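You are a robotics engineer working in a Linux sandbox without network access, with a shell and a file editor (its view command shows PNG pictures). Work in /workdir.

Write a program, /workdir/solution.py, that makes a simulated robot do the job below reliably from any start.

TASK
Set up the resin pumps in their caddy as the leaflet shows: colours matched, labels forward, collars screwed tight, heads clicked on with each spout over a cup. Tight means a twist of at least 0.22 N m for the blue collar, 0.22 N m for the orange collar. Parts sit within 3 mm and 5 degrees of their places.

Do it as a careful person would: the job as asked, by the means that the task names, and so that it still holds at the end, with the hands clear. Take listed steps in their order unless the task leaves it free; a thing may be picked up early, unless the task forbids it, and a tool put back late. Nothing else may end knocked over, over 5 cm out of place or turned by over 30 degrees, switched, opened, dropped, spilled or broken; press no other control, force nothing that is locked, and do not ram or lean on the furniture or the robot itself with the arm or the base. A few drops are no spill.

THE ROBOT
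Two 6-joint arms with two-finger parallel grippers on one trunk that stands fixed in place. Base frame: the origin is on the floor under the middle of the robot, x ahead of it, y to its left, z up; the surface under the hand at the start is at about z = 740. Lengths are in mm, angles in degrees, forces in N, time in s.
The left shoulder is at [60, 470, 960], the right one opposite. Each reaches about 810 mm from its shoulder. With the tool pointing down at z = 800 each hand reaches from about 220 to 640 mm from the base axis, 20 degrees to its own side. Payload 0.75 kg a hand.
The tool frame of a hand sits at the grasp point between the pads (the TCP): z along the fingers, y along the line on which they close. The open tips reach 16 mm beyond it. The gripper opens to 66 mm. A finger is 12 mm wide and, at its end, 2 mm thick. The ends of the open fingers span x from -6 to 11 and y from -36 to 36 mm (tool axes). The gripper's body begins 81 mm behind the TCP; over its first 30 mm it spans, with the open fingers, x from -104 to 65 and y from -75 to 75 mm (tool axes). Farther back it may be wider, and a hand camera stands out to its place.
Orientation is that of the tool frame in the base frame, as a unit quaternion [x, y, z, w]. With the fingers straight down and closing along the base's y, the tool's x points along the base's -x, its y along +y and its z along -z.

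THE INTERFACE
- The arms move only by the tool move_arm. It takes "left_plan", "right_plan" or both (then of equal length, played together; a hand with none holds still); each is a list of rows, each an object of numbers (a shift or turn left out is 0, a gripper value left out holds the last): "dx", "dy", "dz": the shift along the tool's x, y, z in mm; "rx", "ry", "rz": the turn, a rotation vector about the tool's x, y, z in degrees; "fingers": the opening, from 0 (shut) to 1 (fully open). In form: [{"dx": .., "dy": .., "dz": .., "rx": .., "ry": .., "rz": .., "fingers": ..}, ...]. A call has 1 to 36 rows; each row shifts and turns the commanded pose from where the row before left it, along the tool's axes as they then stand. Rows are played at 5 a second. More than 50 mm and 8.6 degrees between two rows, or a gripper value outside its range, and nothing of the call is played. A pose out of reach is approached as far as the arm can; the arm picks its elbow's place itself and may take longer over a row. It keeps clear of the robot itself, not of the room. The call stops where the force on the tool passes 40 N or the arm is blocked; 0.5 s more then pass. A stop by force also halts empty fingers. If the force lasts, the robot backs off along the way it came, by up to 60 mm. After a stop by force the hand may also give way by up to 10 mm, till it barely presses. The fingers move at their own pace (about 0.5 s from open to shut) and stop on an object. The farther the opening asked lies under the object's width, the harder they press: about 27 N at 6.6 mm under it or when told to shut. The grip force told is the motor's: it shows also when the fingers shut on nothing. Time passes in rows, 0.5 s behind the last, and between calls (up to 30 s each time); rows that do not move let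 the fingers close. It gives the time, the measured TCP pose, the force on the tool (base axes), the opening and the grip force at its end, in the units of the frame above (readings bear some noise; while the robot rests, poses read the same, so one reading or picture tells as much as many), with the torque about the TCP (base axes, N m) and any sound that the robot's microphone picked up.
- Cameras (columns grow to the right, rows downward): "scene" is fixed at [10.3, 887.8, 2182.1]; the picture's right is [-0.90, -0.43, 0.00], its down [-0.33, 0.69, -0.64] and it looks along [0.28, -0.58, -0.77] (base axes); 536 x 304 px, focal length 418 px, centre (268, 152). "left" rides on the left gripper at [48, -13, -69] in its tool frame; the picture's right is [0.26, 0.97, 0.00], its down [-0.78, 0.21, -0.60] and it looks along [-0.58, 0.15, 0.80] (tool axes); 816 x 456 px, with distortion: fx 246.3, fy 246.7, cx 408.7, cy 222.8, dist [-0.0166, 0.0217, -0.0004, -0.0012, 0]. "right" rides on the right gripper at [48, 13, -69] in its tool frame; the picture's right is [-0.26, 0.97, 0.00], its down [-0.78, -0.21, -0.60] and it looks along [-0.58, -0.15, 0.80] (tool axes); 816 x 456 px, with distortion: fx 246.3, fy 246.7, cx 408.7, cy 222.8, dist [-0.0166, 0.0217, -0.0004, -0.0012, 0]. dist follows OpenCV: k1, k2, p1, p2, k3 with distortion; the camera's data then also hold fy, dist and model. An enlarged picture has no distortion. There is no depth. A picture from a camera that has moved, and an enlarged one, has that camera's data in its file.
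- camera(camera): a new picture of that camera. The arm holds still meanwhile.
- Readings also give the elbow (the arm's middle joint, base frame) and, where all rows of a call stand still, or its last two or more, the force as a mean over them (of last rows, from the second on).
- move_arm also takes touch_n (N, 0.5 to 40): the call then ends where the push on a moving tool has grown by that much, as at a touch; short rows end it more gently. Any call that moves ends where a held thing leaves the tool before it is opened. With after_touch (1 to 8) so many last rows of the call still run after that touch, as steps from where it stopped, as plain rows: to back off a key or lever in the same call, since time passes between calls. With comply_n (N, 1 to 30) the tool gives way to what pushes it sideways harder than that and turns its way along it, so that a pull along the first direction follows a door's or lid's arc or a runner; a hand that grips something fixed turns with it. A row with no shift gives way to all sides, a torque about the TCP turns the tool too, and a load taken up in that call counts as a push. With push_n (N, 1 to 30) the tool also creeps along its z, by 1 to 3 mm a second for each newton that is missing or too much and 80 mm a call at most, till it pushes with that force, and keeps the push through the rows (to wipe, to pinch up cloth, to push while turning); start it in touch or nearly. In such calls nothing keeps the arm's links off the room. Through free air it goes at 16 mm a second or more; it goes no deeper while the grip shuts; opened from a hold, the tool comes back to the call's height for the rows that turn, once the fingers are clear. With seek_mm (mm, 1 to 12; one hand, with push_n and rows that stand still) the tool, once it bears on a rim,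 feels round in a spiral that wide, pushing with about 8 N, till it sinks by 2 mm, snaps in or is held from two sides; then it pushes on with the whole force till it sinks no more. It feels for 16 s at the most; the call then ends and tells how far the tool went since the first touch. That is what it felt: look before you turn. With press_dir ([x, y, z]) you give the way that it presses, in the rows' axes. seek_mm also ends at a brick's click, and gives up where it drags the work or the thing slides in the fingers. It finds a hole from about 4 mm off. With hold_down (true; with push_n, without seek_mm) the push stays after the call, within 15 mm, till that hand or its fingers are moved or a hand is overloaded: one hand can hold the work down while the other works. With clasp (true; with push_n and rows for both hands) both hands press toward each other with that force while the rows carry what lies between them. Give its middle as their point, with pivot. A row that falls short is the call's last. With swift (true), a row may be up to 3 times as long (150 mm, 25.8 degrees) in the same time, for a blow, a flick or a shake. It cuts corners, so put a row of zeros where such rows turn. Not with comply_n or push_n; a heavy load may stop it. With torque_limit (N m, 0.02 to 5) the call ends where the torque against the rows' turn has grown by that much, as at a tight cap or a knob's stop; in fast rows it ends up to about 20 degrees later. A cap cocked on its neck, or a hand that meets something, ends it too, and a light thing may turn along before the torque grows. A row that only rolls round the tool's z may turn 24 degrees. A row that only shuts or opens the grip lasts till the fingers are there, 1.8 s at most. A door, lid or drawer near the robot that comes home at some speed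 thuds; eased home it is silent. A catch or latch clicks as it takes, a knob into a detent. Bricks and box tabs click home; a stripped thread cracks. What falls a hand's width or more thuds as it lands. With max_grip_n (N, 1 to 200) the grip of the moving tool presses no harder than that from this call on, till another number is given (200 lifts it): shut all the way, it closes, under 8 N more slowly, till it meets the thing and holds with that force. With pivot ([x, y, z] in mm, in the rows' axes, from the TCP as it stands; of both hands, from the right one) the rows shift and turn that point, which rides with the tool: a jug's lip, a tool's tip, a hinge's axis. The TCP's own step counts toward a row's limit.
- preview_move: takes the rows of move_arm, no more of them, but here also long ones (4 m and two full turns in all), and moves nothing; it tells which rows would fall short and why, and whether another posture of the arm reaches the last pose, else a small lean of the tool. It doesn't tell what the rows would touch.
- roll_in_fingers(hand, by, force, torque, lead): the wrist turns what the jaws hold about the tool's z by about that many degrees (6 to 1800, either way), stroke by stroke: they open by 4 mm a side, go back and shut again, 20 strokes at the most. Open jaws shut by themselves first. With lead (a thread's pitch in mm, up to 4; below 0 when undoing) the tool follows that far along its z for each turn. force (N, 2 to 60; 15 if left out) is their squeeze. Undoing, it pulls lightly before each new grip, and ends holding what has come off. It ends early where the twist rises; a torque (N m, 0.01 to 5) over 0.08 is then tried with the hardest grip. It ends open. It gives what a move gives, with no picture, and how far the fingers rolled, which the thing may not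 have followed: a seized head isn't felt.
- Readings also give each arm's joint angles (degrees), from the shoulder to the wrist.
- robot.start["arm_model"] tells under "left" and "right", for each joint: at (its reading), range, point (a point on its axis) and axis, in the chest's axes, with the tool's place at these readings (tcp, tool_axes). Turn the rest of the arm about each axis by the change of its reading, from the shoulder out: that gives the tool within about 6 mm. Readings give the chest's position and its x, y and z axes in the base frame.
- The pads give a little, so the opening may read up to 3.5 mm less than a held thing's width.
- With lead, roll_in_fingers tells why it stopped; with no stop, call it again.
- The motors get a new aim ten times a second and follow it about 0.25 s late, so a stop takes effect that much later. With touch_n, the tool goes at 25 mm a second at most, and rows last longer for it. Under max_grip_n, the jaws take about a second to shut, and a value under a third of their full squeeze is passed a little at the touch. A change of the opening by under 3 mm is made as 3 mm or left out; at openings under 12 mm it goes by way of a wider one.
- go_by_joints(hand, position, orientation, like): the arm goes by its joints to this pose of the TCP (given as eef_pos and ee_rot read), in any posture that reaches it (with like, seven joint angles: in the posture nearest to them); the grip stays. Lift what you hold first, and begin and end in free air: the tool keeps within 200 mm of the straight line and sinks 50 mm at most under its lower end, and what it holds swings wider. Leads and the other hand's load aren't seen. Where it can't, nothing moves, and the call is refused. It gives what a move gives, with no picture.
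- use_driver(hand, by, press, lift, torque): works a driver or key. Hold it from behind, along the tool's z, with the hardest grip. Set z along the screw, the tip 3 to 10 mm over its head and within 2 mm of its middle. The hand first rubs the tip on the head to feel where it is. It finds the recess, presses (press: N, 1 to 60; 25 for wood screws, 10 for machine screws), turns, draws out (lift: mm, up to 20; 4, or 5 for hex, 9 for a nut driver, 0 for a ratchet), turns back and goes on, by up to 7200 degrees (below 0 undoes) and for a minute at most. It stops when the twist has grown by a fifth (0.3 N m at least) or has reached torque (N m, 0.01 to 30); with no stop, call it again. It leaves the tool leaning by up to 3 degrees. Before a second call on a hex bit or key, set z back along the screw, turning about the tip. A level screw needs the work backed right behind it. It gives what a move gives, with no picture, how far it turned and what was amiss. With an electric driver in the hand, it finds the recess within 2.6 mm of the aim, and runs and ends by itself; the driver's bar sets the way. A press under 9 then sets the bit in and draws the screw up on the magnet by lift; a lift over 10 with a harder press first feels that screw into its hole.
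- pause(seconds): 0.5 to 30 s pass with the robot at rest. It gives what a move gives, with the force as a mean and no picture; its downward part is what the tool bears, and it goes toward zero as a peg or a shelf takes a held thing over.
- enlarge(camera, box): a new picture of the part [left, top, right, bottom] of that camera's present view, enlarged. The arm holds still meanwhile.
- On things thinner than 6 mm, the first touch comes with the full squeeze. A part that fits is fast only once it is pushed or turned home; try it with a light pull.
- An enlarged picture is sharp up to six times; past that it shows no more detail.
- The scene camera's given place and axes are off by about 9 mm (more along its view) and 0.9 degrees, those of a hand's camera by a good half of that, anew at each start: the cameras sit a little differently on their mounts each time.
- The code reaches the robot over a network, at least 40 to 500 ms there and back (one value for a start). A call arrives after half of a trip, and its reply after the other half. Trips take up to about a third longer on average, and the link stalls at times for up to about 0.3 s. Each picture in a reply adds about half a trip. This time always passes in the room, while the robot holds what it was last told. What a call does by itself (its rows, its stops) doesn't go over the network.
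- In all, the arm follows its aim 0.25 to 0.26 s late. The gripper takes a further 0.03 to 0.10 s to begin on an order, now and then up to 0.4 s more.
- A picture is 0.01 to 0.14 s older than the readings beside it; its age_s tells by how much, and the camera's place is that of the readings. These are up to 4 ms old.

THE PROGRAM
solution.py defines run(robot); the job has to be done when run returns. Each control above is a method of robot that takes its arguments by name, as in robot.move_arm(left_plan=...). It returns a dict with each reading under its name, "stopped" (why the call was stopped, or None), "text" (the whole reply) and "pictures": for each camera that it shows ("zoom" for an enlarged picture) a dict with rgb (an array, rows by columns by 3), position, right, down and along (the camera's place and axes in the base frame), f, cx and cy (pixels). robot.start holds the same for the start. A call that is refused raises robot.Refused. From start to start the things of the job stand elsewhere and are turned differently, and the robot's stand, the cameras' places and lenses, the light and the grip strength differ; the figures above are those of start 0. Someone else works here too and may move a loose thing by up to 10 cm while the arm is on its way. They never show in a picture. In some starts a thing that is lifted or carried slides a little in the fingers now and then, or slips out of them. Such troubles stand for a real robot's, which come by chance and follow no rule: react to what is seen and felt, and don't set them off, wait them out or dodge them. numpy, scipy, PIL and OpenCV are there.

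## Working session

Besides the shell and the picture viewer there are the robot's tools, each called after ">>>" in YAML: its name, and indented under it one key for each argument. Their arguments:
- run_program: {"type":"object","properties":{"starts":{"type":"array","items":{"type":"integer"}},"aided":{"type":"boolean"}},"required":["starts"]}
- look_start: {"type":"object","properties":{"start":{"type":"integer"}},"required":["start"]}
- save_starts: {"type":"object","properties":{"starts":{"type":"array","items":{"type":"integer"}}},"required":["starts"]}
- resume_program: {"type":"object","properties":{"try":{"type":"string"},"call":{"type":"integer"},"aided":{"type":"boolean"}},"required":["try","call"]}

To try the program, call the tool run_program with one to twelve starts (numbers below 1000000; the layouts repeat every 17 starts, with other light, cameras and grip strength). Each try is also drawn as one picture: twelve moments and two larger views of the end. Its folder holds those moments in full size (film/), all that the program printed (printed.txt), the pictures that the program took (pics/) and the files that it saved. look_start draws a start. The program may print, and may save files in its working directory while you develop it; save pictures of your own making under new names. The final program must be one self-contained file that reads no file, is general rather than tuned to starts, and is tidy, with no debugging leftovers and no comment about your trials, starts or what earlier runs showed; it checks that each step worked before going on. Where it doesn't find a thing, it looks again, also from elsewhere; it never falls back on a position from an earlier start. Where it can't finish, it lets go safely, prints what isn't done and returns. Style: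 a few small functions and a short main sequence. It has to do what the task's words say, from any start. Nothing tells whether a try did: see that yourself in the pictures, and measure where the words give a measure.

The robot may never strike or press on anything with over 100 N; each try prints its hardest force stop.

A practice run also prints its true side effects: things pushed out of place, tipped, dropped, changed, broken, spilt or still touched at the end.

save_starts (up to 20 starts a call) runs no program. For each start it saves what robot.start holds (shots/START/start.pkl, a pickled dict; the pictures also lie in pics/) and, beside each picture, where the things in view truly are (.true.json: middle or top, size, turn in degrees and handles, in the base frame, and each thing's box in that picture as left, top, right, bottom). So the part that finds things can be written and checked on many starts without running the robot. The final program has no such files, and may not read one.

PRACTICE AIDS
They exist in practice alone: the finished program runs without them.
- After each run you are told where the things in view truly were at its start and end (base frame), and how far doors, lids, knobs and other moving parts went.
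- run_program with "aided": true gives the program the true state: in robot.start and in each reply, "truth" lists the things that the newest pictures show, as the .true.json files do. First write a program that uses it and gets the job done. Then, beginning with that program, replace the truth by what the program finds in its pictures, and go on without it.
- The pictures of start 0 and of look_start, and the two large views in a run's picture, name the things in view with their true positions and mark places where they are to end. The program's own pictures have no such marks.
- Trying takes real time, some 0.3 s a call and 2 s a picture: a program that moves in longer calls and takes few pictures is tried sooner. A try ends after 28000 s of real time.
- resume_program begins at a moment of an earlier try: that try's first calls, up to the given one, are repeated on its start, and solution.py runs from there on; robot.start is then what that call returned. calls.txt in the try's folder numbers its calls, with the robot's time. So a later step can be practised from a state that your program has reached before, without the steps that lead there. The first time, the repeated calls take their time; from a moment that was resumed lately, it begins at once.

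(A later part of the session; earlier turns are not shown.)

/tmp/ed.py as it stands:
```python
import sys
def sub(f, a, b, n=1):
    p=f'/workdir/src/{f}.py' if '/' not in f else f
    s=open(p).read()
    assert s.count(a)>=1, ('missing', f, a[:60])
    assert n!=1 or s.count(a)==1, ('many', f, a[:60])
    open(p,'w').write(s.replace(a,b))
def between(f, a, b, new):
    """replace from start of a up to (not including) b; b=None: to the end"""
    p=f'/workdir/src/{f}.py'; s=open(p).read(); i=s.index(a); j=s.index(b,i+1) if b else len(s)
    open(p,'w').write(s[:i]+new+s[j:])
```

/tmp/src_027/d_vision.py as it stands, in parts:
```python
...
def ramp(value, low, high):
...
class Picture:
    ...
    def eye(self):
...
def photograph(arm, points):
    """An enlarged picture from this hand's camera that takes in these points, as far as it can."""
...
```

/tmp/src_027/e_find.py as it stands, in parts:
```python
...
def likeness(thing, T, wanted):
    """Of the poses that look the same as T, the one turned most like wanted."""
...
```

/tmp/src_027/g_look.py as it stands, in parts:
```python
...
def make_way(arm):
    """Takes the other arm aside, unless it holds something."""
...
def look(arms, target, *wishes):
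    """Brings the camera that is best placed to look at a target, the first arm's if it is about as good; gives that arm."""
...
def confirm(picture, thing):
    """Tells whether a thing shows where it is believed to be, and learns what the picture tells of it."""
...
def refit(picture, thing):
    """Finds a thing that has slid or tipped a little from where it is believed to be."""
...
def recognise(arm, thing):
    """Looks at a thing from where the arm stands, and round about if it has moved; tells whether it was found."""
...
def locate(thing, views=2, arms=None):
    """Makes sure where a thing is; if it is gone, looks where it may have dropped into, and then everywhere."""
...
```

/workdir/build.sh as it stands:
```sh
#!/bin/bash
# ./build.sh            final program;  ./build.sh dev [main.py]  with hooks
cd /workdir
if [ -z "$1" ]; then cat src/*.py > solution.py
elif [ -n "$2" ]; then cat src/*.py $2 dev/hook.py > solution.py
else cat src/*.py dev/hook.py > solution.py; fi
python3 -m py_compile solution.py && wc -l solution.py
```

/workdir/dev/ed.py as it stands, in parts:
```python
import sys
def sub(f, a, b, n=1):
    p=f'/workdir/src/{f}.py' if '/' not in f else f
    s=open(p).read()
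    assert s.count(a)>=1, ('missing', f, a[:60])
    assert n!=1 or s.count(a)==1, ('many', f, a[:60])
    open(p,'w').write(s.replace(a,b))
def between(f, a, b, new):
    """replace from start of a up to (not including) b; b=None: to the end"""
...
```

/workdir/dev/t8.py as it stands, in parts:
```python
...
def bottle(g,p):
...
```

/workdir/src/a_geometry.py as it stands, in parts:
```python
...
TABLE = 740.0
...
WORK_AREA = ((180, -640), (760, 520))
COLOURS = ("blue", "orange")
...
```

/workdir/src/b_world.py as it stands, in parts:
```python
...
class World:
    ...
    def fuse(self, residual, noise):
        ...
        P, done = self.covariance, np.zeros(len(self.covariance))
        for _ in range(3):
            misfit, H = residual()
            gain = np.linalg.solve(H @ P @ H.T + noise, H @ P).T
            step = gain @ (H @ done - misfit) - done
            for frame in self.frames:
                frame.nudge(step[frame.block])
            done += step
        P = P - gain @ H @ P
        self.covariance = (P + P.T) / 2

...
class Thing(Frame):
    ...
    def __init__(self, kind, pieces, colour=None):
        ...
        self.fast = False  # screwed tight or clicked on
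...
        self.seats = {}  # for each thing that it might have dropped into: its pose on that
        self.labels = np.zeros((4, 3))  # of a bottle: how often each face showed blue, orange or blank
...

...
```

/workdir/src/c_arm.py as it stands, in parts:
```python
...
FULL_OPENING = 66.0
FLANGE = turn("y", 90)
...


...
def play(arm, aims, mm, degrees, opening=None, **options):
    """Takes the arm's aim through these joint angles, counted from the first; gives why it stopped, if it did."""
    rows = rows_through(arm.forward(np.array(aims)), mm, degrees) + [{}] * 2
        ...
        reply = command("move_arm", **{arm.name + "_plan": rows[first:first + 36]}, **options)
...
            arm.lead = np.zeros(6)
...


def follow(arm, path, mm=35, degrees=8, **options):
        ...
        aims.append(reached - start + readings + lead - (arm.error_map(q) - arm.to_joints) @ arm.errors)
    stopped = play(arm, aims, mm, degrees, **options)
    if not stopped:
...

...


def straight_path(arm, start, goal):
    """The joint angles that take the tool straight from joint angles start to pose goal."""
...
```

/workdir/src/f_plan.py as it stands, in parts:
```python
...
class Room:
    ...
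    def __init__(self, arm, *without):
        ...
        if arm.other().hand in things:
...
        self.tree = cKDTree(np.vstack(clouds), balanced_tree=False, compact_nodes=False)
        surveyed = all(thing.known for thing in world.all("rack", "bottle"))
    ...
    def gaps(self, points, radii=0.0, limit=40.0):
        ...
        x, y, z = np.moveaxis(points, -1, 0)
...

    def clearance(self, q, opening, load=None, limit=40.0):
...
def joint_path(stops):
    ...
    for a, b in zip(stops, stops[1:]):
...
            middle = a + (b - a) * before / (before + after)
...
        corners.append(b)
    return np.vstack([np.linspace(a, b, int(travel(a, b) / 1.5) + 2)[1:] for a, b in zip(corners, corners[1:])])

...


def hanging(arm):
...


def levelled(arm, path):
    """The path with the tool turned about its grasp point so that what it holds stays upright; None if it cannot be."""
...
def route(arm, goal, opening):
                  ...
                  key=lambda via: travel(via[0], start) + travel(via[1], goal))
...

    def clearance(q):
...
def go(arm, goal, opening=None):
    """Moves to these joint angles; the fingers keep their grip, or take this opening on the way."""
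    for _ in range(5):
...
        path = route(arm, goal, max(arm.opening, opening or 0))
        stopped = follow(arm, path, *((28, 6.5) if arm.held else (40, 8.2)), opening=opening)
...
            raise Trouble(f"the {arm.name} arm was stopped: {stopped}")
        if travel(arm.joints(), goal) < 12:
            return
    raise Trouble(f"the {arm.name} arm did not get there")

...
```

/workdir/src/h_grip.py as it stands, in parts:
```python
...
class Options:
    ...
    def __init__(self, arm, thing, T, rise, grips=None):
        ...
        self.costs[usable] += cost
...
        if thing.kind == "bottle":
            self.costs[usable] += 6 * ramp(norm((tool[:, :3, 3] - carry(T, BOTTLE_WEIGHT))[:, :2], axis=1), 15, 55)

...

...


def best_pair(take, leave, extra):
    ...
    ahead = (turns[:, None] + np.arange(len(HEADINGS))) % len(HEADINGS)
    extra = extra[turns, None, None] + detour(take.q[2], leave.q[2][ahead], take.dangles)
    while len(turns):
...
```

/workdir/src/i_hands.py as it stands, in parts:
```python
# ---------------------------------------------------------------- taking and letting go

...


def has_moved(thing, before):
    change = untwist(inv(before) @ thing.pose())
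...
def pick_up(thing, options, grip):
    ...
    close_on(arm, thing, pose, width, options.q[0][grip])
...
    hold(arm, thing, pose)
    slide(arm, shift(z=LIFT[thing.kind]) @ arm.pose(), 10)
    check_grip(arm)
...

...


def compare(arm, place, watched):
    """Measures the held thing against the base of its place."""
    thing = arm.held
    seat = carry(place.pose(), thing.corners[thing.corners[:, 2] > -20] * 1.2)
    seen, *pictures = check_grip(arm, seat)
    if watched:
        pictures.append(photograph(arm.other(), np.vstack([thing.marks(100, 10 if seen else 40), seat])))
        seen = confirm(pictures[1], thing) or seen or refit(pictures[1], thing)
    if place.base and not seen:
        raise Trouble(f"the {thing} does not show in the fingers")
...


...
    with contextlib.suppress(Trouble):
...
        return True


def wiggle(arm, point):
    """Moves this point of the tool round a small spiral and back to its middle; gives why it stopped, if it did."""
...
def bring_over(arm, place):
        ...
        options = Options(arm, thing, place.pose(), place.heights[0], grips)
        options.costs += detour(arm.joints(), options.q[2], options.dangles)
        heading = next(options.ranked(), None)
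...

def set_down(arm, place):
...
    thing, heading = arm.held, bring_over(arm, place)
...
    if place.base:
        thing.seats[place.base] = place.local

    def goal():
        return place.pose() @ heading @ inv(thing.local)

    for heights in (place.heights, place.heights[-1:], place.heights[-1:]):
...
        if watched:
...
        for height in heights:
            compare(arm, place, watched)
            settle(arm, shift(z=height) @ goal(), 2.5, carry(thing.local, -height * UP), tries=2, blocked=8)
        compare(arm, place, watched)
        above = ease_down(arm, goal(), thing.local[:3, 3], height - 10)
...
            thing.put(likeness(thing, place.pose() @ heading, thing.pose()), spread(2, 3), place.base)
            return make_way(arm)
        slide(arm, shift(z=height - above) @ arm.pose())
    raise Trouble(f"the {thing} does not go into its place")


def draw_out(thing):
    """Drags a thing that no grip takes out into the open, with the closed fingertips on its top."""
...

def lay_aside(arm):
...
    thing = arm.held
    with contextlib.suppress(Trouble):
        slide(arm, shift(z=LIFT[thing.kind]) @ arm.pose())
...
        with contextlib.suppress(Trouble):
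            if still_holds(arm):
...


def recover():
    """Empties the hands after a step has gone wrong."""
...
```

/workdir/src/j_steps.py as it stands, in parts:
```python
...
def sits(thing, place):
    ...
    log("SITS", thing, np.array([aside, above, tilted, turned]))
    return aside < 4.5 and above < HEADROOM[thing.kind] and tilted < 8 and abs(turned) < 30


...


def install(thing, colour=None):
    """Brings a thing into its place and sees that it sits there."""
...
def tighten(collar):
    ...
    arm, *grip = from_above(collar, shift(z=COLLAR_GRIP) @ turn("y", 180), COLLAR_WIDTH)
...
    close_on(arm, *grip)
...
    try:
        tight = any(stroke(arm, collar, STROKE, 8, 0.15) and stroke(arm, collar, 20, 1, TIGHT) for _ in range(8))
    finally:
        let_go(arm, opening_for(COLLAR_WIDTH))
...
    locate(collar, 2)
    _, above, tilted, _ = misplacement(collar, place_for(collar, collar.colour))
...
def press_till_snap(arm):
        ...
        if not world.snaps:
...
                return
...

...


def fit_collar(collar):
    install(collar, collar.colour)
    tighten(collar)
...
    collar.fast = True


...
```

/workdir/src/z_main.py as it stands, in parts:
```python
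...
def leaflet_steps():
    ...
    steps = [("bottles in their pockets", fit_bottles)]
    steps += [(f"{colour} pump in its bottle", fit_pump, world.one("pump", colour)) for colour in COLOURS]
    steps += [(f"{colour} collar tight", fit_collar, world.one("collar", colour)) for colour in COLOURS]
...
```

```bash
cd /workdir; cp -r src /tmp/src_027; cd dev; python3 - <<'E'
from ed import *
# 1: mast and the other arm
sub('a_geometry','STAND_FRONT, STAND_TOP = 180.0, 835.0\n','STAND_FRONT, STAND_TOP, MAST_X, MAST_RADIUS = 180.0, 835.0, -180.0, 110.0\n')
sub('f_plan','''            forearm = lathe([(30, 0), (30, FOREARM + 30)], "robot", FLANGE, 8).skin(20)
            clouds.append(carry(arm.other().links(arm.other().joints())[2], forearm))
''','''            links, limb = arm.other().links(arm.other().joints()), [(30, 0), (30, FOREARM + 30)]
            clouds.append(carry(links[1], lathe(limb, "robot", np.eye(4), 8).skin(20)))
            clouds.append(carry(links[2], lathe(limb, "robot", FLANGE, 8).skin(20)))
''')
sub('f_plan','''        fixed = np.minimum(np.minimum(z - self.floor, 720 - np.abs(y)), np.maximum(x - STAND_FRONT, z - STAND_TOP))
        return np.minimum((np.minimum(near, fixed) - radii).min(-1), limit)
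''','''        robot = np.minimum(np.maximum(x - STAND_FRONT, z - STAND_TOP), np.hypot(x - MAST_X, y) - MAST_RADIUS)
        return np.minimum((np.min([near, robot, z - self.floor, 720 - np.abs(y)], axis=0) - radii).min(-1), limit)
''')
sub('f_plan','''    scatter = np.random.default_rng(0).normal(size=(150, 2, 6)) * (14, 14, 18, 25, 25, 25)
    vias += list(np.array([start, goal]) + raised[2] + scatter)
''','''    scatter = raised[2] + np.random.default_rng(0).normal(size=(300, 2, 6)) * (14, 14, 18, 25, 25, 25)
    vias += list(np.array([start, goal]) + scatter[np.argsort(travel(scatter, 0).sum(1))])
''')
# 2: rows that fall short
sub('c_arm','''FLANGE = turn("y", 90)
''','''FLANGE = turn("y", 90)
FELL_SHORT = "out of reach"
''')
sub('c_arm','counted from the first; gives the last reply."""','counted from the first; gives why it stopped, if it did."""')
sub('c_arm','''        if reply["stopped"]:
            arm.lead = np.zeros(6)
            break
    return reply
''','''        if reply["stopped"] or FELL_SHORT in reply["text"]:
            arm.lead = np.zeros(6)
            return reply["stopped"] or FELL_SHORT
''')
sub('c_arm','stopped = play(arm, aims, mm, degrees, **options)["stopped"]','stopped = play(arm, aims, mm, degrees, **options)')
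sub('c_arm','''def straight_path(''','''def bend_wrist(arm, side):
    """Bends a wrist that has stalled straight, to this side if the robot can follow that."""
    for bend, roll in itertools.product((14 * side, -14 * side), (0, 8, -8, 20, -20, 45, -45)):
        aims = [arm.readings, arm.readings + (0, 0, 0, roll, bend - arm.readings[4], -roll)]
        rows = rows_through(arm.forward(np.array(aims)), 35, 8)
        if "short" not in world.robot.preview_move(**{arm.name + "_plan": rows})["text"]:
            return play(arm, aims, 35, 8)


def straight_path(''')
sub('j_steps','if strain_by(arm, more * per_newton)["stopped"]:','if strain_by(arm, more * per_newton):')
sub('f_plan','''    for _ in range(3):
        path = route(arm, goal, max(arm.opening, opening or 0))
        stopped = follow(arm, path, *((28, 6.5) if arm.held else (40, 8.2)), opening=opening)
        if stopped:
            raise Trouble(f"the {arm.name} arm was stopped: {stopped}")
        if travel(arm.joints(), goal) < 12:
            return
''','''    for _ in range(5):
        if abs(arm.readings[4]) < 5:
            bend_wrist(arm, np.sign(goal[4]))
        path = route(arm, goal, max(arm.opening, opening or 0))
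        stopped = follow(arm, path, *((28, 6.5) if arm.held else (40, 8.2)), opening=opening)
        if stopped and stopped != FELL_SHORT:
            raise Trouble(f"the {arm.name} arm was stopped: {stopped}")
        if travel(arm.joints(), goal) < 12:
            return
''')
sub('f_plan','''        if a[4] * b[4] < 0 or min(abs(a[4]), abs(b[4])) < 10:
            before, after = np.maximum(np.abs([a[4], b[4]]) - 10, 1e-6)
            middle = a + (b - a) * before / (before + after)
            corners += [middle + bend * (np.clip(end[4], -10, 10) - middle[4]) for end in (a, b)]
''','''        if a[4] * b[4] < 0 or min(abs(a[4]), abs(b[4])) < 12:
            before, after = np.maximum(np.abs([a[4], b[4]]) - 12, 1e-6)
            middle = a + (b - a) * before / (before + after)
            corners += [middle + bend * (np.clip(end[4], -12, 12) - middle[4]) for end in (a, b)]
''')
# 3: a dangling bottle
sub('h_grip','''        if thing.kind == "bottle":
            self.costs[usable] += 6''','''        self.dangles = dangles(thing, self.grips.poses[0])
        if thing.kind == "bottle":
            self.costs[usable] += 6''')
sub('h_grip','''def detour(a, b):
    """What it costs to carry something from one posture to another, more so if the wrist bends over."""
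    return np.nan_to_num(ramp(travel(a, b), 90, 270) + 2.5 * (a[..., 4] * b[..., 4] < 0))
''','''def detour(a, b, dangling):
    """What it costs to carry something from one posture to another: more if the wrist bends over, or rolls with a dangling load."""
    rolling = 4 * dangling * ramp(np.abs(a - b)[..., 3], 60, 120)
    return np.nan_to_num(ramp(travel(a, b), 90, 270) + 2.5 * (a[..., 4] * b[..., 4] < 0) + rolling)
''')
sub('h_grip','detour(take.q[2], leave.q[2][ahead])','detour(take.q[2], leave.q[2][ahead], take.dangles)')
sub('i_hands','detour(arm.joints(), options.q[2])','detour(arm.joints(), options.q[2], options.dangles)')
between('f_plan','def hanging(arm):','def levelled(','''def dangles(thing, grips):
    """Whether these grips take a bottle by its neck, so that it swings if the hand tips."""
    return (thing.kind == "bottle") & (norm(grips[..., :3, 3] - BOTTLE_WEIGHT, axis=-1) > 45)


def hanging(arm):
    return arm.held and dangles(arm.held, inv(arm.held.local)) and arm.held.pose()[2, 2] > 0.8


''')
# 4: setting down
between('i_hands','def compare(arm, place, watched):','def wiggle(','''def landmarks(base):
    """The things that show where a base is: with a pump, also its bottle and the collar that is screwed onto that."""
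    if base.kind != "pump":
        return [base]
    collar = world.one("collar", base.colour)
    return [world.one("bottle", base.colour), base] + [collar] * collar.fast


def compare(arm, place, watched):
    """Measures the held thing against the base of its place."""
    thing = arm.held
    seat = carry(place.pose(), thing.corners[thing.corners[:, 2] > -20] * 1.2)
    seen, *pictures = check_grip(arm, seat)
    if watched:
        pictures.append(photograph(arm.other(), np.vstack([thing.marks(100, 10 if seen else 40), seat])))
        seen = confirm(pictures[1], thing) or seen or refit(pictures[1], thing)
    if place.base and not seen:
        raise Trouble(f"the {thing} does not show in the fingers")
    if place.base and not sum(confirm(picture, mark) for picture in pictures for mark in landmarks(place.base)):
        base = landmarks(place.base)[0]
        before = base.pose()
        if not recognise(arm.other() if watched else arm, base) or has_moved(base, before):
            raise Trouble(f"the {base} is not where it was")


def call_watcher(arm, spot, directions):
    """Brings the other hand's camera to look at a spot from a side not yet listed, and lists it; tells whether it could."""
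    with contextlib.suppress(Trouble):
        watcher = look([arm.other()], spot, 160, 65, directions, arm.held)
        directions.append(spot - watcher.camera.pose()[:3, 3])
        return True


''')
between('i_hands','def set_down(arm, place):','def draw_out(','''def set_down(arm, place):
    """Lowers the held thing into its place, looking at both on the way, and from another side if it catches."""
    thing, heading = arm.held, bring_over(arm, place)
    spot = place.pose()[:3, 3] + 20 * UP
    directions = [spot - arm.camera.pose()[:3, 3]]
    if place.base:
        thing.seats[place.base] = place.local

    def goal():
        return place.pose() @ heading @ inv(thing.local)

    for heights in (place.heights, place.heights[-1:], place.heights[-1:]):
        watched = place.base and call_watcher(arm, spot, directions)
        if watched:
            landmarks(place.base)[0].loosen(NUDGED)
        for height in heights:
            compare(arm, place, watched)
            settle(arm, shift(z=height) @ goal(), 2.5, carry(thing.local, -height * UP), tries=2, blocked=8)
        compare(arm, place, watched)
        above = ease_down(arm, goal(), thing.local[:3, 3], height - 10)
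        if above < HEADROOM[thing.kind] or not place.base:
            thing.put(likeness(thing, place.pose() @ heading, thing.pose()), spread(2, 3), place.base)
            return make_way(arm)
        slide(arm, shift(z=height - above) @ arm.pose())
    raise Trouble(f"the {thing} does not go into its place")


''')
sub('i_hands','''# ---------------------------------------------------------------- taking and letting go

''','''# ---------------------------------------------------------------- taking and letting go

HEADROOM = {"bottle": 4, "pump": 4, "collar": 7.5, "head": 7.5, "cup": 4}  # how far above its place a thing may bear
NUDGED = np.array([1, 1, 0.1, 0.1, 0.1, 0.5])  # how far the work may have shifted a thing that stands in it


''')
sub('i_hands','''    hold(arm, thing, pose)
    slide(arm, shift(z=LIFT''','''    thing.taken_from = thing.pose()
    hold(arm, thing, pose)
    slide(arm, shift(z=LIFT''')
between('i_hands','def lay_aside(arm):','def recover(','''def lay_aside(arm):
    """Lifts what the hand holds and leaves it in a free place or where it came from, as low as the hand can go."""
    thing = arm.held
    with contextlib.suppress(Trouble):
        slide(arm, shift(z=LIFT[thing.kind]) @ arm.pose())
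    places = [*rest_places(thing), Place(thing, None, thing.taken_from, (LIFT[thing.kind], 10))]
    for spare, place in itertools.product((0, 5, 12, 30), places):
        with contextlib.suppress(Trouble):
            if still_holds(arm):
                return set_down(arm, Place(thing, place.base, shift(z=spare) @ place.local, place.heights, place.extra))


''')
sub('b_world','''        self.seats = {}''','''        self.taken_from = None  # its pose before it was last picked up
        self.seats = {}''')
sub('j_steps','''above < (8 if thing.kind in ("collar", "head") else 3.5) and''','''above < HEADROOM[thing.kind] and''')
sub('j_steps','''def install(thing''','''def centre_on(thing, base, doubt):
    """Takes a round thing to be upright on the axis of its base, as high as it was."""
    height = (inv(base.pose()) @ thing.pose())[2, 3]
    thing.put(likeness(thing, base.pose() @ shift(z=height), thing.pose()), doubt, base)


def install(thing''')
sub('j_steps','''    close_on(arm, *grip)
    try:
        tight =''','''    bottle, pump = world.one("bottle", collar.colour), world.one("pump", collar.colour)
    close_on(arm, *grip)
    collar.put(shift(*collar.middle() - collar.centre), spread(1, 1), pump)
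    try:
        tight =''')
sub('j_steps','''        collar.loosen(spread(3, 3))
    locate(collar, 2)''','''        centre_on(collar, pump, (0.4, 0.4, 3, 3, 3, 3))
        bottle.loosen(2 * NUDGED)
    locate(collar, 2)''')
sub('j_steps','''def fit_collar(collar):
    install(collar, collar.colour)
    tighten(collar)
    collar.fast = True
''','''def fit_pump(pump):
    install(pump, pump.colour)
    centre_on(pump, pump.parent, spread(0.4, 0.4))


def fit_collar(collar):
    install(collar, collar.colour)
    tighten(collar)
    centre_on(collar, world.one("pump", collar.colour), spread(0.4, 0.4))
    collar.fast = True
''')
sub('z_main','''pump in its bottle", install, world.one("pump", colour), colour)''','''pump in its bottle", fit_pump, world.one("pump", colour))''')
E
cd ..; ./build.sh dev; cat dev/w15.py; cat dev/off.py
```

```text
2432 solution.py
from off import *
run,call,idx=sys.argv[1:4]
d=pickle.load(open(f'/workdir/runs/{run}/'+(call if call[0]=='p' else f's{int(call):03d}')+'.pkl','rb'));restore(d);world.one('rack').shape(rack_pieces())
for a in world.arms: a.hand.shape(hand_pieces(a.side,a.opening))
log=lambda *a:0
t=world.all('bottle')[int(idx)]
print(t.pose()[:3,3],t.pose()[:3,2],t.labels)
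for x in world.things: print(x, x.known and x.middle())
goal=place_for(t,None) if label_of(t) else None
takes=[Options(a,t,t.pose(),LIFT['bottle']) for a in world.arms]
print('takes',[len(list(o.ranked())) for o in takes])
if goal: print('goal',goal.pose()[:3,3],[len(list(o.ranked())) for o in goal.options])
for pl in [goal]*bool(goal)+list(rest_places(t,goal)):
    print(pl.pose()[:3,3],pl.extra.min().round(1),[len(list(o.ranked())) for o in pl.options],[best_pair(a,b,pl.extra) for a,b in zip(takes,pl.options)],[best_handover(a,b,pl.extra) for a,b in zip(takes,pl.options[::-1])])
print(plan_transfer(t,goal))
"""offline access to the program: from off import *"""
import glob,pickle,os,sys,time
for f in sorted(glob.glob('/workdir/src/*.py')): exec(compile(open(f).read(),f,'exec'))
sys.path.insert(0,'/workdir/dev')
from mont import mont
np.set_printoptions(precision=1,suppress=True,linewidth=200)
class Fake:
    Refused=KeyError
    def __init__(s,n=0): s.start=pickle.load(open(f'/workdir/shots/{n}/start.pkl','rb'))
furnish(Fake())
def restore(d):
    for f,v in zip(world.frames,d['frames']):
        v=dict(v);p,h=v.pop('parent'),v.pop('held');f.__dict__.update(v)
        if isinstance(f,Arm): f.held=world.frames[h] if h else None;f.true_pose=None
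        else: f.parent=world.frames[p] if p is not None else None
    world.covariance=d['P'].copy()
    for b in world.all('bottle'): b.shape(bottle_pieces(*label_of(b)))
def pic(run,n,state=True):
    d=pickle.load(open(glob.glob(f'/workdir/runs/{run}')[0]+f'/p{n:03d}.pkl','rb'))
    arm=[a for a in world.arms if a.name==d['arm']][0]
    if state: restore(d)
    else:
        for a in world.arms:
            v=[f for f in d['frames'] if f.get('name')==a.name][0];a.let_wander(norm(v['readings']-a.readings))
            for k in('readings','to_joints','leftover','opening','grey'): setattr(a,k,v[k])
            a.true_pose=None
    for a in world.arms: a.hand.shape(hand_pieces(a.side,a.opening))
    im=cv2.imdecode(d['jpg'],1);p=Picture(arm,logarithms(im[...,::-1])-arm.grey,d['f'],d['centre']);p.im=im;p.truth=d['truth'];p.n=n;return p
def draw(p,items=None,im=None,col=(0,255,0)):
    im=p.im.copy() if im is None else im
    for t,T in items or posed(world.solids()):
        for u in visible_outline(p,t,T,posed(world.solids(t)))[1]: cv2.circle(im,(int(u[0]),int(u[1])),1,col,-1)
    cv2.putText(im,str(p.n),(5,25),0,.9,(0,0,255),2);return im
```

```bash
cd /workdir; sed -n 160,243p src/a_geometry.py; ls runs/026_start10 | grep -v "^[ps][0-9]*.pkl"; python3 -c "
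import pickle;d=pickle.load(open('runs/026_start10/end.pkl','rb'))['truth']
for k,v in d.items(): print(k,v)" | cut -c1-330
```

```text
POCKET = {"blue": (-55, 28), "orange": (55, 28)}
RING = {"blue": (-55, -34), "orange": (55, -34)}
RACK_HOLE = {"blue": (40, 75, 132), "orange": (-40, 75, 132)}
FINGER = [(16, (-2.3, 7.7), (-0.06, 1.58)), (-22, (-16, 15.3), (3.75, 18.4)),
          (-45, (-26, 28), (5, 28)), (-73, (-20, 20), (5, 30))]
FINGERTIPS = np.array([2.7, 0, 16])
CADDY_FLOOR, POCKET_RIM, BOTTLE_HEIGHT, STEM_TOP = 16, 40, 128, 35.8
BOTTLE_WEIGHT = (0, 0, 55)
LABEL = np.array([(-23.0, -28, 30), (23, -28, 30), (23, -28, 98), (-23, -28, 98)])


def caddy_pieces():
    pieces = [box((-110, 110), (-75, 75), (0, CADDY_FLOOR), "dark", 2)]
    span, height = np.array([-33.5, 33.5]), (CADDY_FLOOR, POCKET_RIM)
    for colour in COLOURS:
        x, y = POCKET[colour]
        for wall in (np.array([-33.5, -28.75]), np.array([28.75, 33.5])):
            pieces += [box(x + wall, y + span, height, colour), box(x + span, y + wall, height, colour)]
        at = shift(*RING[colour])
        pieces += [lathe([(21, CADDY_FLOOR), (21, 24)], "white", at), hole(16.4, 24, at)]
    return pieces


def board_pieces():
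    return [box((-100, 100), (-110, 110), (0, 8), "wood")]


def rack_pieces(*hanging):
    """The pump rack, with the tops of the pumps of these colours."""
    pieces = board_pieces() + [box((-75, 75), (55, 95), (114, 132), "wood")]
    pieces += [Piece(piece.corners + RACK_HOLE[colour], colour) for colour in hanging for piece in pump_pieces(colour)[:3]]
    pieces += [box(xs, (55, 95), (8, 114), "wood") for xs in ((-75, -65), (65, 75))]
    for x in (-15, 60):
        pieces += [lathe([(4, 8), (4, 30)], "wood", shift(x, -54), 12),
                   box((x - 8, x + 8), (-17, -11), (8, 32), "wood")]
    return pieces


def leaflet_pieces():
    return [Piece([(x, y + back, z) for x in (-210, 210) for y, z in ((-96.5, 0), (45, 263))
                   for back in (0, 3)], "paper")]


def bottle_pieces(colour=None, face=0):
    """A bottle, with a label of this colour on one of its four faces if that is known."""
    label = carry(turn("z", 90 * face), np.vstack([LABEL, LABEL - (0, 0.2, 0)]))
    return [box((-28, 28), (-28, 28), (0, 108.5), "cream", 4.4),
            lathe([(13.7, 108.5), (13.7, 125.5), (13.2, BOTTLE_HEIGHT)], "cream"),
            hole(10.4, BOTTLE_HEIGHT)] + ([Piece(label, colour)] if colour else [])


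def pump_pieces(colour):
    return [lathe([(13, 0), (13, 1.6)], colour), lathe([(7, 1.6), (7, 15)], colour),
            lathe([(4, 15), (4, 35.3), (3.5, STEM_TOP)], colour),
            lathe([(9, -16), (9, 0)], "tube"), lathe([(3, -120), (3, -16)], "tube", sides=16)]


def collar_pieces(colour):
    return [lathe([(17.85, 0), (17.85, 16.4), (17, 17.5)], colour), hole(7.6, 17.5), hole(14.5, 0)]


def head_pieces(colour):
    return [lathe([(8.5, 0), (8.5, 12.5)], colour), hole(5.1, 0),
            lathe([(8.5, 12.5), (13, 15.4), (13, 21.5), (11.8, 25)], colour),
            rod((8, 0, 20.2), (58.2, 0, 18), 3.5, colour, round_end=True),
            rod((58.2, 0, 18), (62.4, 0, 7.8), 3.5, colour)]


def cup_pieces():
    return [lathe([(13.8, 0), (19, 42.3)], "yellow")]


def hand_pieces(side, opening):
    """Fingers, rail, motor, wrist, camera and housing of the hand on this side of the robot."""
    housing = [(x, y, z) for y in (-23, 23) for x, z in ((-100, -102), (-114, -126), (-74, -153), (-56, -122))]
    pieces = [box((-22, 26), (-75, 75), (-99, -73), "robot"), box((-60, 24), (-25, 25), (-142, -99), "robot"),
              lathe([(36, -230), (36, -142)], "robot", sides=8), Piece(housing, "robot"),
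              box((40, 65), (-13 * side - 12, -13 * side + 12), (-92, -70), "robot")]
    for sign in (-1, 1):
        sections = [[(x, sign * (y + opening / 2), z) for x in xs for y in ys] for z, xs, ys in FINGER]
        pieces += [Piece(sections[0] + sections[1], "finger"), Piece(sum(sections[1:], []), "robot")]
    return pieces


calls.pkl
calls.txt
end.pkl
film
film.png
log.txt
pics
printed.txt
solution.py
orange collar [{'name': 'orange collar', 'centre': [289.0, -115.0, 880.0], 'size': [36.0, 36.0, 18.0], 'yaw': 43.0, 'tilt': 0, 'foot_top_z': [871.0, 888.0]}]
square resin bottle [{'name': 'square resin bottle', 'centre': [399.0, -119.0, 820.0], 'size': [56.0, 56.0, 128.0], 'yaw': 178.0, 'tilt': 0, 'foot_top_z': [756.0, 884.0]}]
square hardener bottle [{'name': 'square hardener bottle', 'centre': [289.0, -115.0, 820.0], 'size': [56.0, 56.0, 128.0], 'yaw': 177.0, 'tilt': 0, 'foot_top_z': [756.0, 884.0]}]
orange pump [{'name': 'orange pump', 'centre': [289.0, -115.0, 842.0], 'size': [26.0, 26.0, 156.0], 'yaw': -58.0, 'tilt': 0, 'foot_top_z': [764.0, 920.0]}]
blue pump head [{'name': 'blue pump head', 'centre': [399.0, -92.0, 921.0], 'size': [26.0, 78.0, 25.0], 'yaw': 180.0, 'tilt': 0, 'foot_top_z': [908.0, 933.0]}]
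orange pump head [{'name': 'orange pump head', 'centre': [291.0, -89.0, 921.0], 'size': [26.0, 78.0, 25.0], 'yaw': 177.0, 'tilt': 0, 'foot_top_z': [908.0, 933.0]}]
pump board [{'name': 'pump board', 'centre': [511.0, -369.0, 806.0], 'size': [200.0, 220.0, 132.0], 'yaw': -86.0, 'tilt': 0, 'foot_top_z': [740.0, 872.0]}]
bottle board [{'name': 'bottle board', 'centre': [501.0, 157.0, 744.0], 'size': [200.0, 220.0, 8.0], 'yaw': -80.0, 'tilt': 0, 'foot_top_z': [740.0, 748.0]}]
dosing cup [{'name': 'dosing cup', 'centre': [402.0, -58.0, 777.0], 'size': [38.0, 38.0, 42.0], 'yaw': 87.0, 'tilt': 0, 'foot_top_z': [756.0, 798.0]}, {'name': 'dosing cup', 'centre': [292.0, -51.0, 777.0], 'size': [38.0, 38.0, 42.0], 'yaw': 31.0, 'tilt': 0, 'foot_top_z': [756.0, 798.0]}]
pump caddy [{'name': 'pump caddy', 'centre': [344.0, -89.0, 760.0], 'size': [220.0, 150.0, 40.0], 'yaw': 178.0, 'tilt': 0, 'foot_top_z': [740.0, 780.0]}]
blue pump [{'name': 'blue pump', 'centre': [399.0, -118.0, 842.0], 'size': [26.0, 26.0, 156.0], 'yaw': -35.0, 'tilt': 0, 'foot_top_z': [764.0, 920.0]}]
blue collar [{'name': 'blue collar', 'centre': [399.0, -119.0, 880.0], 'size': [36.0, 36.0, 18.0], 'yaw': 168.0, 'tilt': 0, 'foot_top_z': [871.0, 888.0]}]
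leaflet [{'name': 'leaflet', 'centre': [779.0, -28.0, 873.0], 'size': [420.0, 193.0, 265.0], 'yaw': -84.0, 'tilt': 0, 'foot_top_z': [740.0, 1005.0]}]
```

```bash
cd /workdir/dev; grep -n ">> install bottle\|>> install .* bottle\|<< plan" ../runs/026_start6/log.txt | head -4 | cut -c1-170; python3 w15.py 026_start6 $(grep -m1 ">> install.*bottle" ../runs/026_start6/log.txt | sed 's/^\[\([0-9]*\).*/\1/') 0 2>&1 | tail -9 | cut -c1-250
```

```text
577:[315 t519] >> install bottle
591:[322 t538] << plan 2.8 left w27.4 h180 lean-60 at[ -4.3   0.  121.5] None [ 389.8 -113.4  756. ] cpu 1.0
652:[351 t604] >> install blue bottle
659:[353 t605] << plan 2.6 left w27.4 h255 lean-60 at[ -1.1  -4.2 121.5] None [ 389.8 -113.3  756. ] cpu 0.0
cup [450.8 216.7 767. ]
takes [204, 9]
[250. 120. 740.] 3.0 [375, 97] [(np.float64(4.961039715118183), (np.int64(4), np.int64(73))), (np.float64(7.9990049266697705), (np.int64(14), np.int64(73)))] [(np.float64(6.8590516499744485), (np.int64(12), np.int64(184)), (np.int64(0), np.int64(70))
[330.  70. 740.] 3.0 [424, 198] [(np.float64(4.349576481574905), (np.int64(6), np.int64(76))), (np.float64(7.998021512876943), (np.int64(14), np.int64(73)))] [(np.float64(5.221442164564449), (np.int64(9), np.int64(76)), (np.int64(10), np.int64(144)))
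[ 260. -220.  740.] 3.0 [27, 453] [(np.float64(6.826514432598243), (np.int64(5), np.int64(71))), (np.float64(7.837931077790584), (np.int64(14), np.int64(73)))] [(np.float64(4.4528212163535335), (np.int64(9), np.int64(75)), (np.int64(21), np.int64(285
[260. 220. 740.] 3.0 [446, 30] [(np.float64(4.961039715118183), (np.int64(4), np.int64(73))), (np.float64(9.67164793090683), (np.int64(14), np.int64(73)))] [(np.float64(8.399726205883239), (np.int64(0), np.int64(255)), (np.int64(0), np.int64(80))), (
[ 270. -320.  740.] 3.0 [0, 552] [(inf, None), (np.float64(7.9252564379441415), (np.int64(14), np.int64(75)))] [(np.float64(4.4528212163535335), (np.int64(9), np.int64(75)), (np.int64(21), np.int64(285))), (inf, None, None)]
[ 520. -160.  740.] 3.0 [0, 313] [(inf, None), (np.float64(8.03209703817638), (np.int64(14), np.int64(73)))] [(np.float64(5.141179241776038), (np.int64(9), np.int64(76)), (np.int64(9), np.int64(145))), (inf, None, None)]
(np.float64(4.349576481574905), <off.Options object at 0x7f31ecdfe340>, (np.int64(6), np.int64(76)), None, <off.Place object at 0x7f31ecdd0c00>)
```

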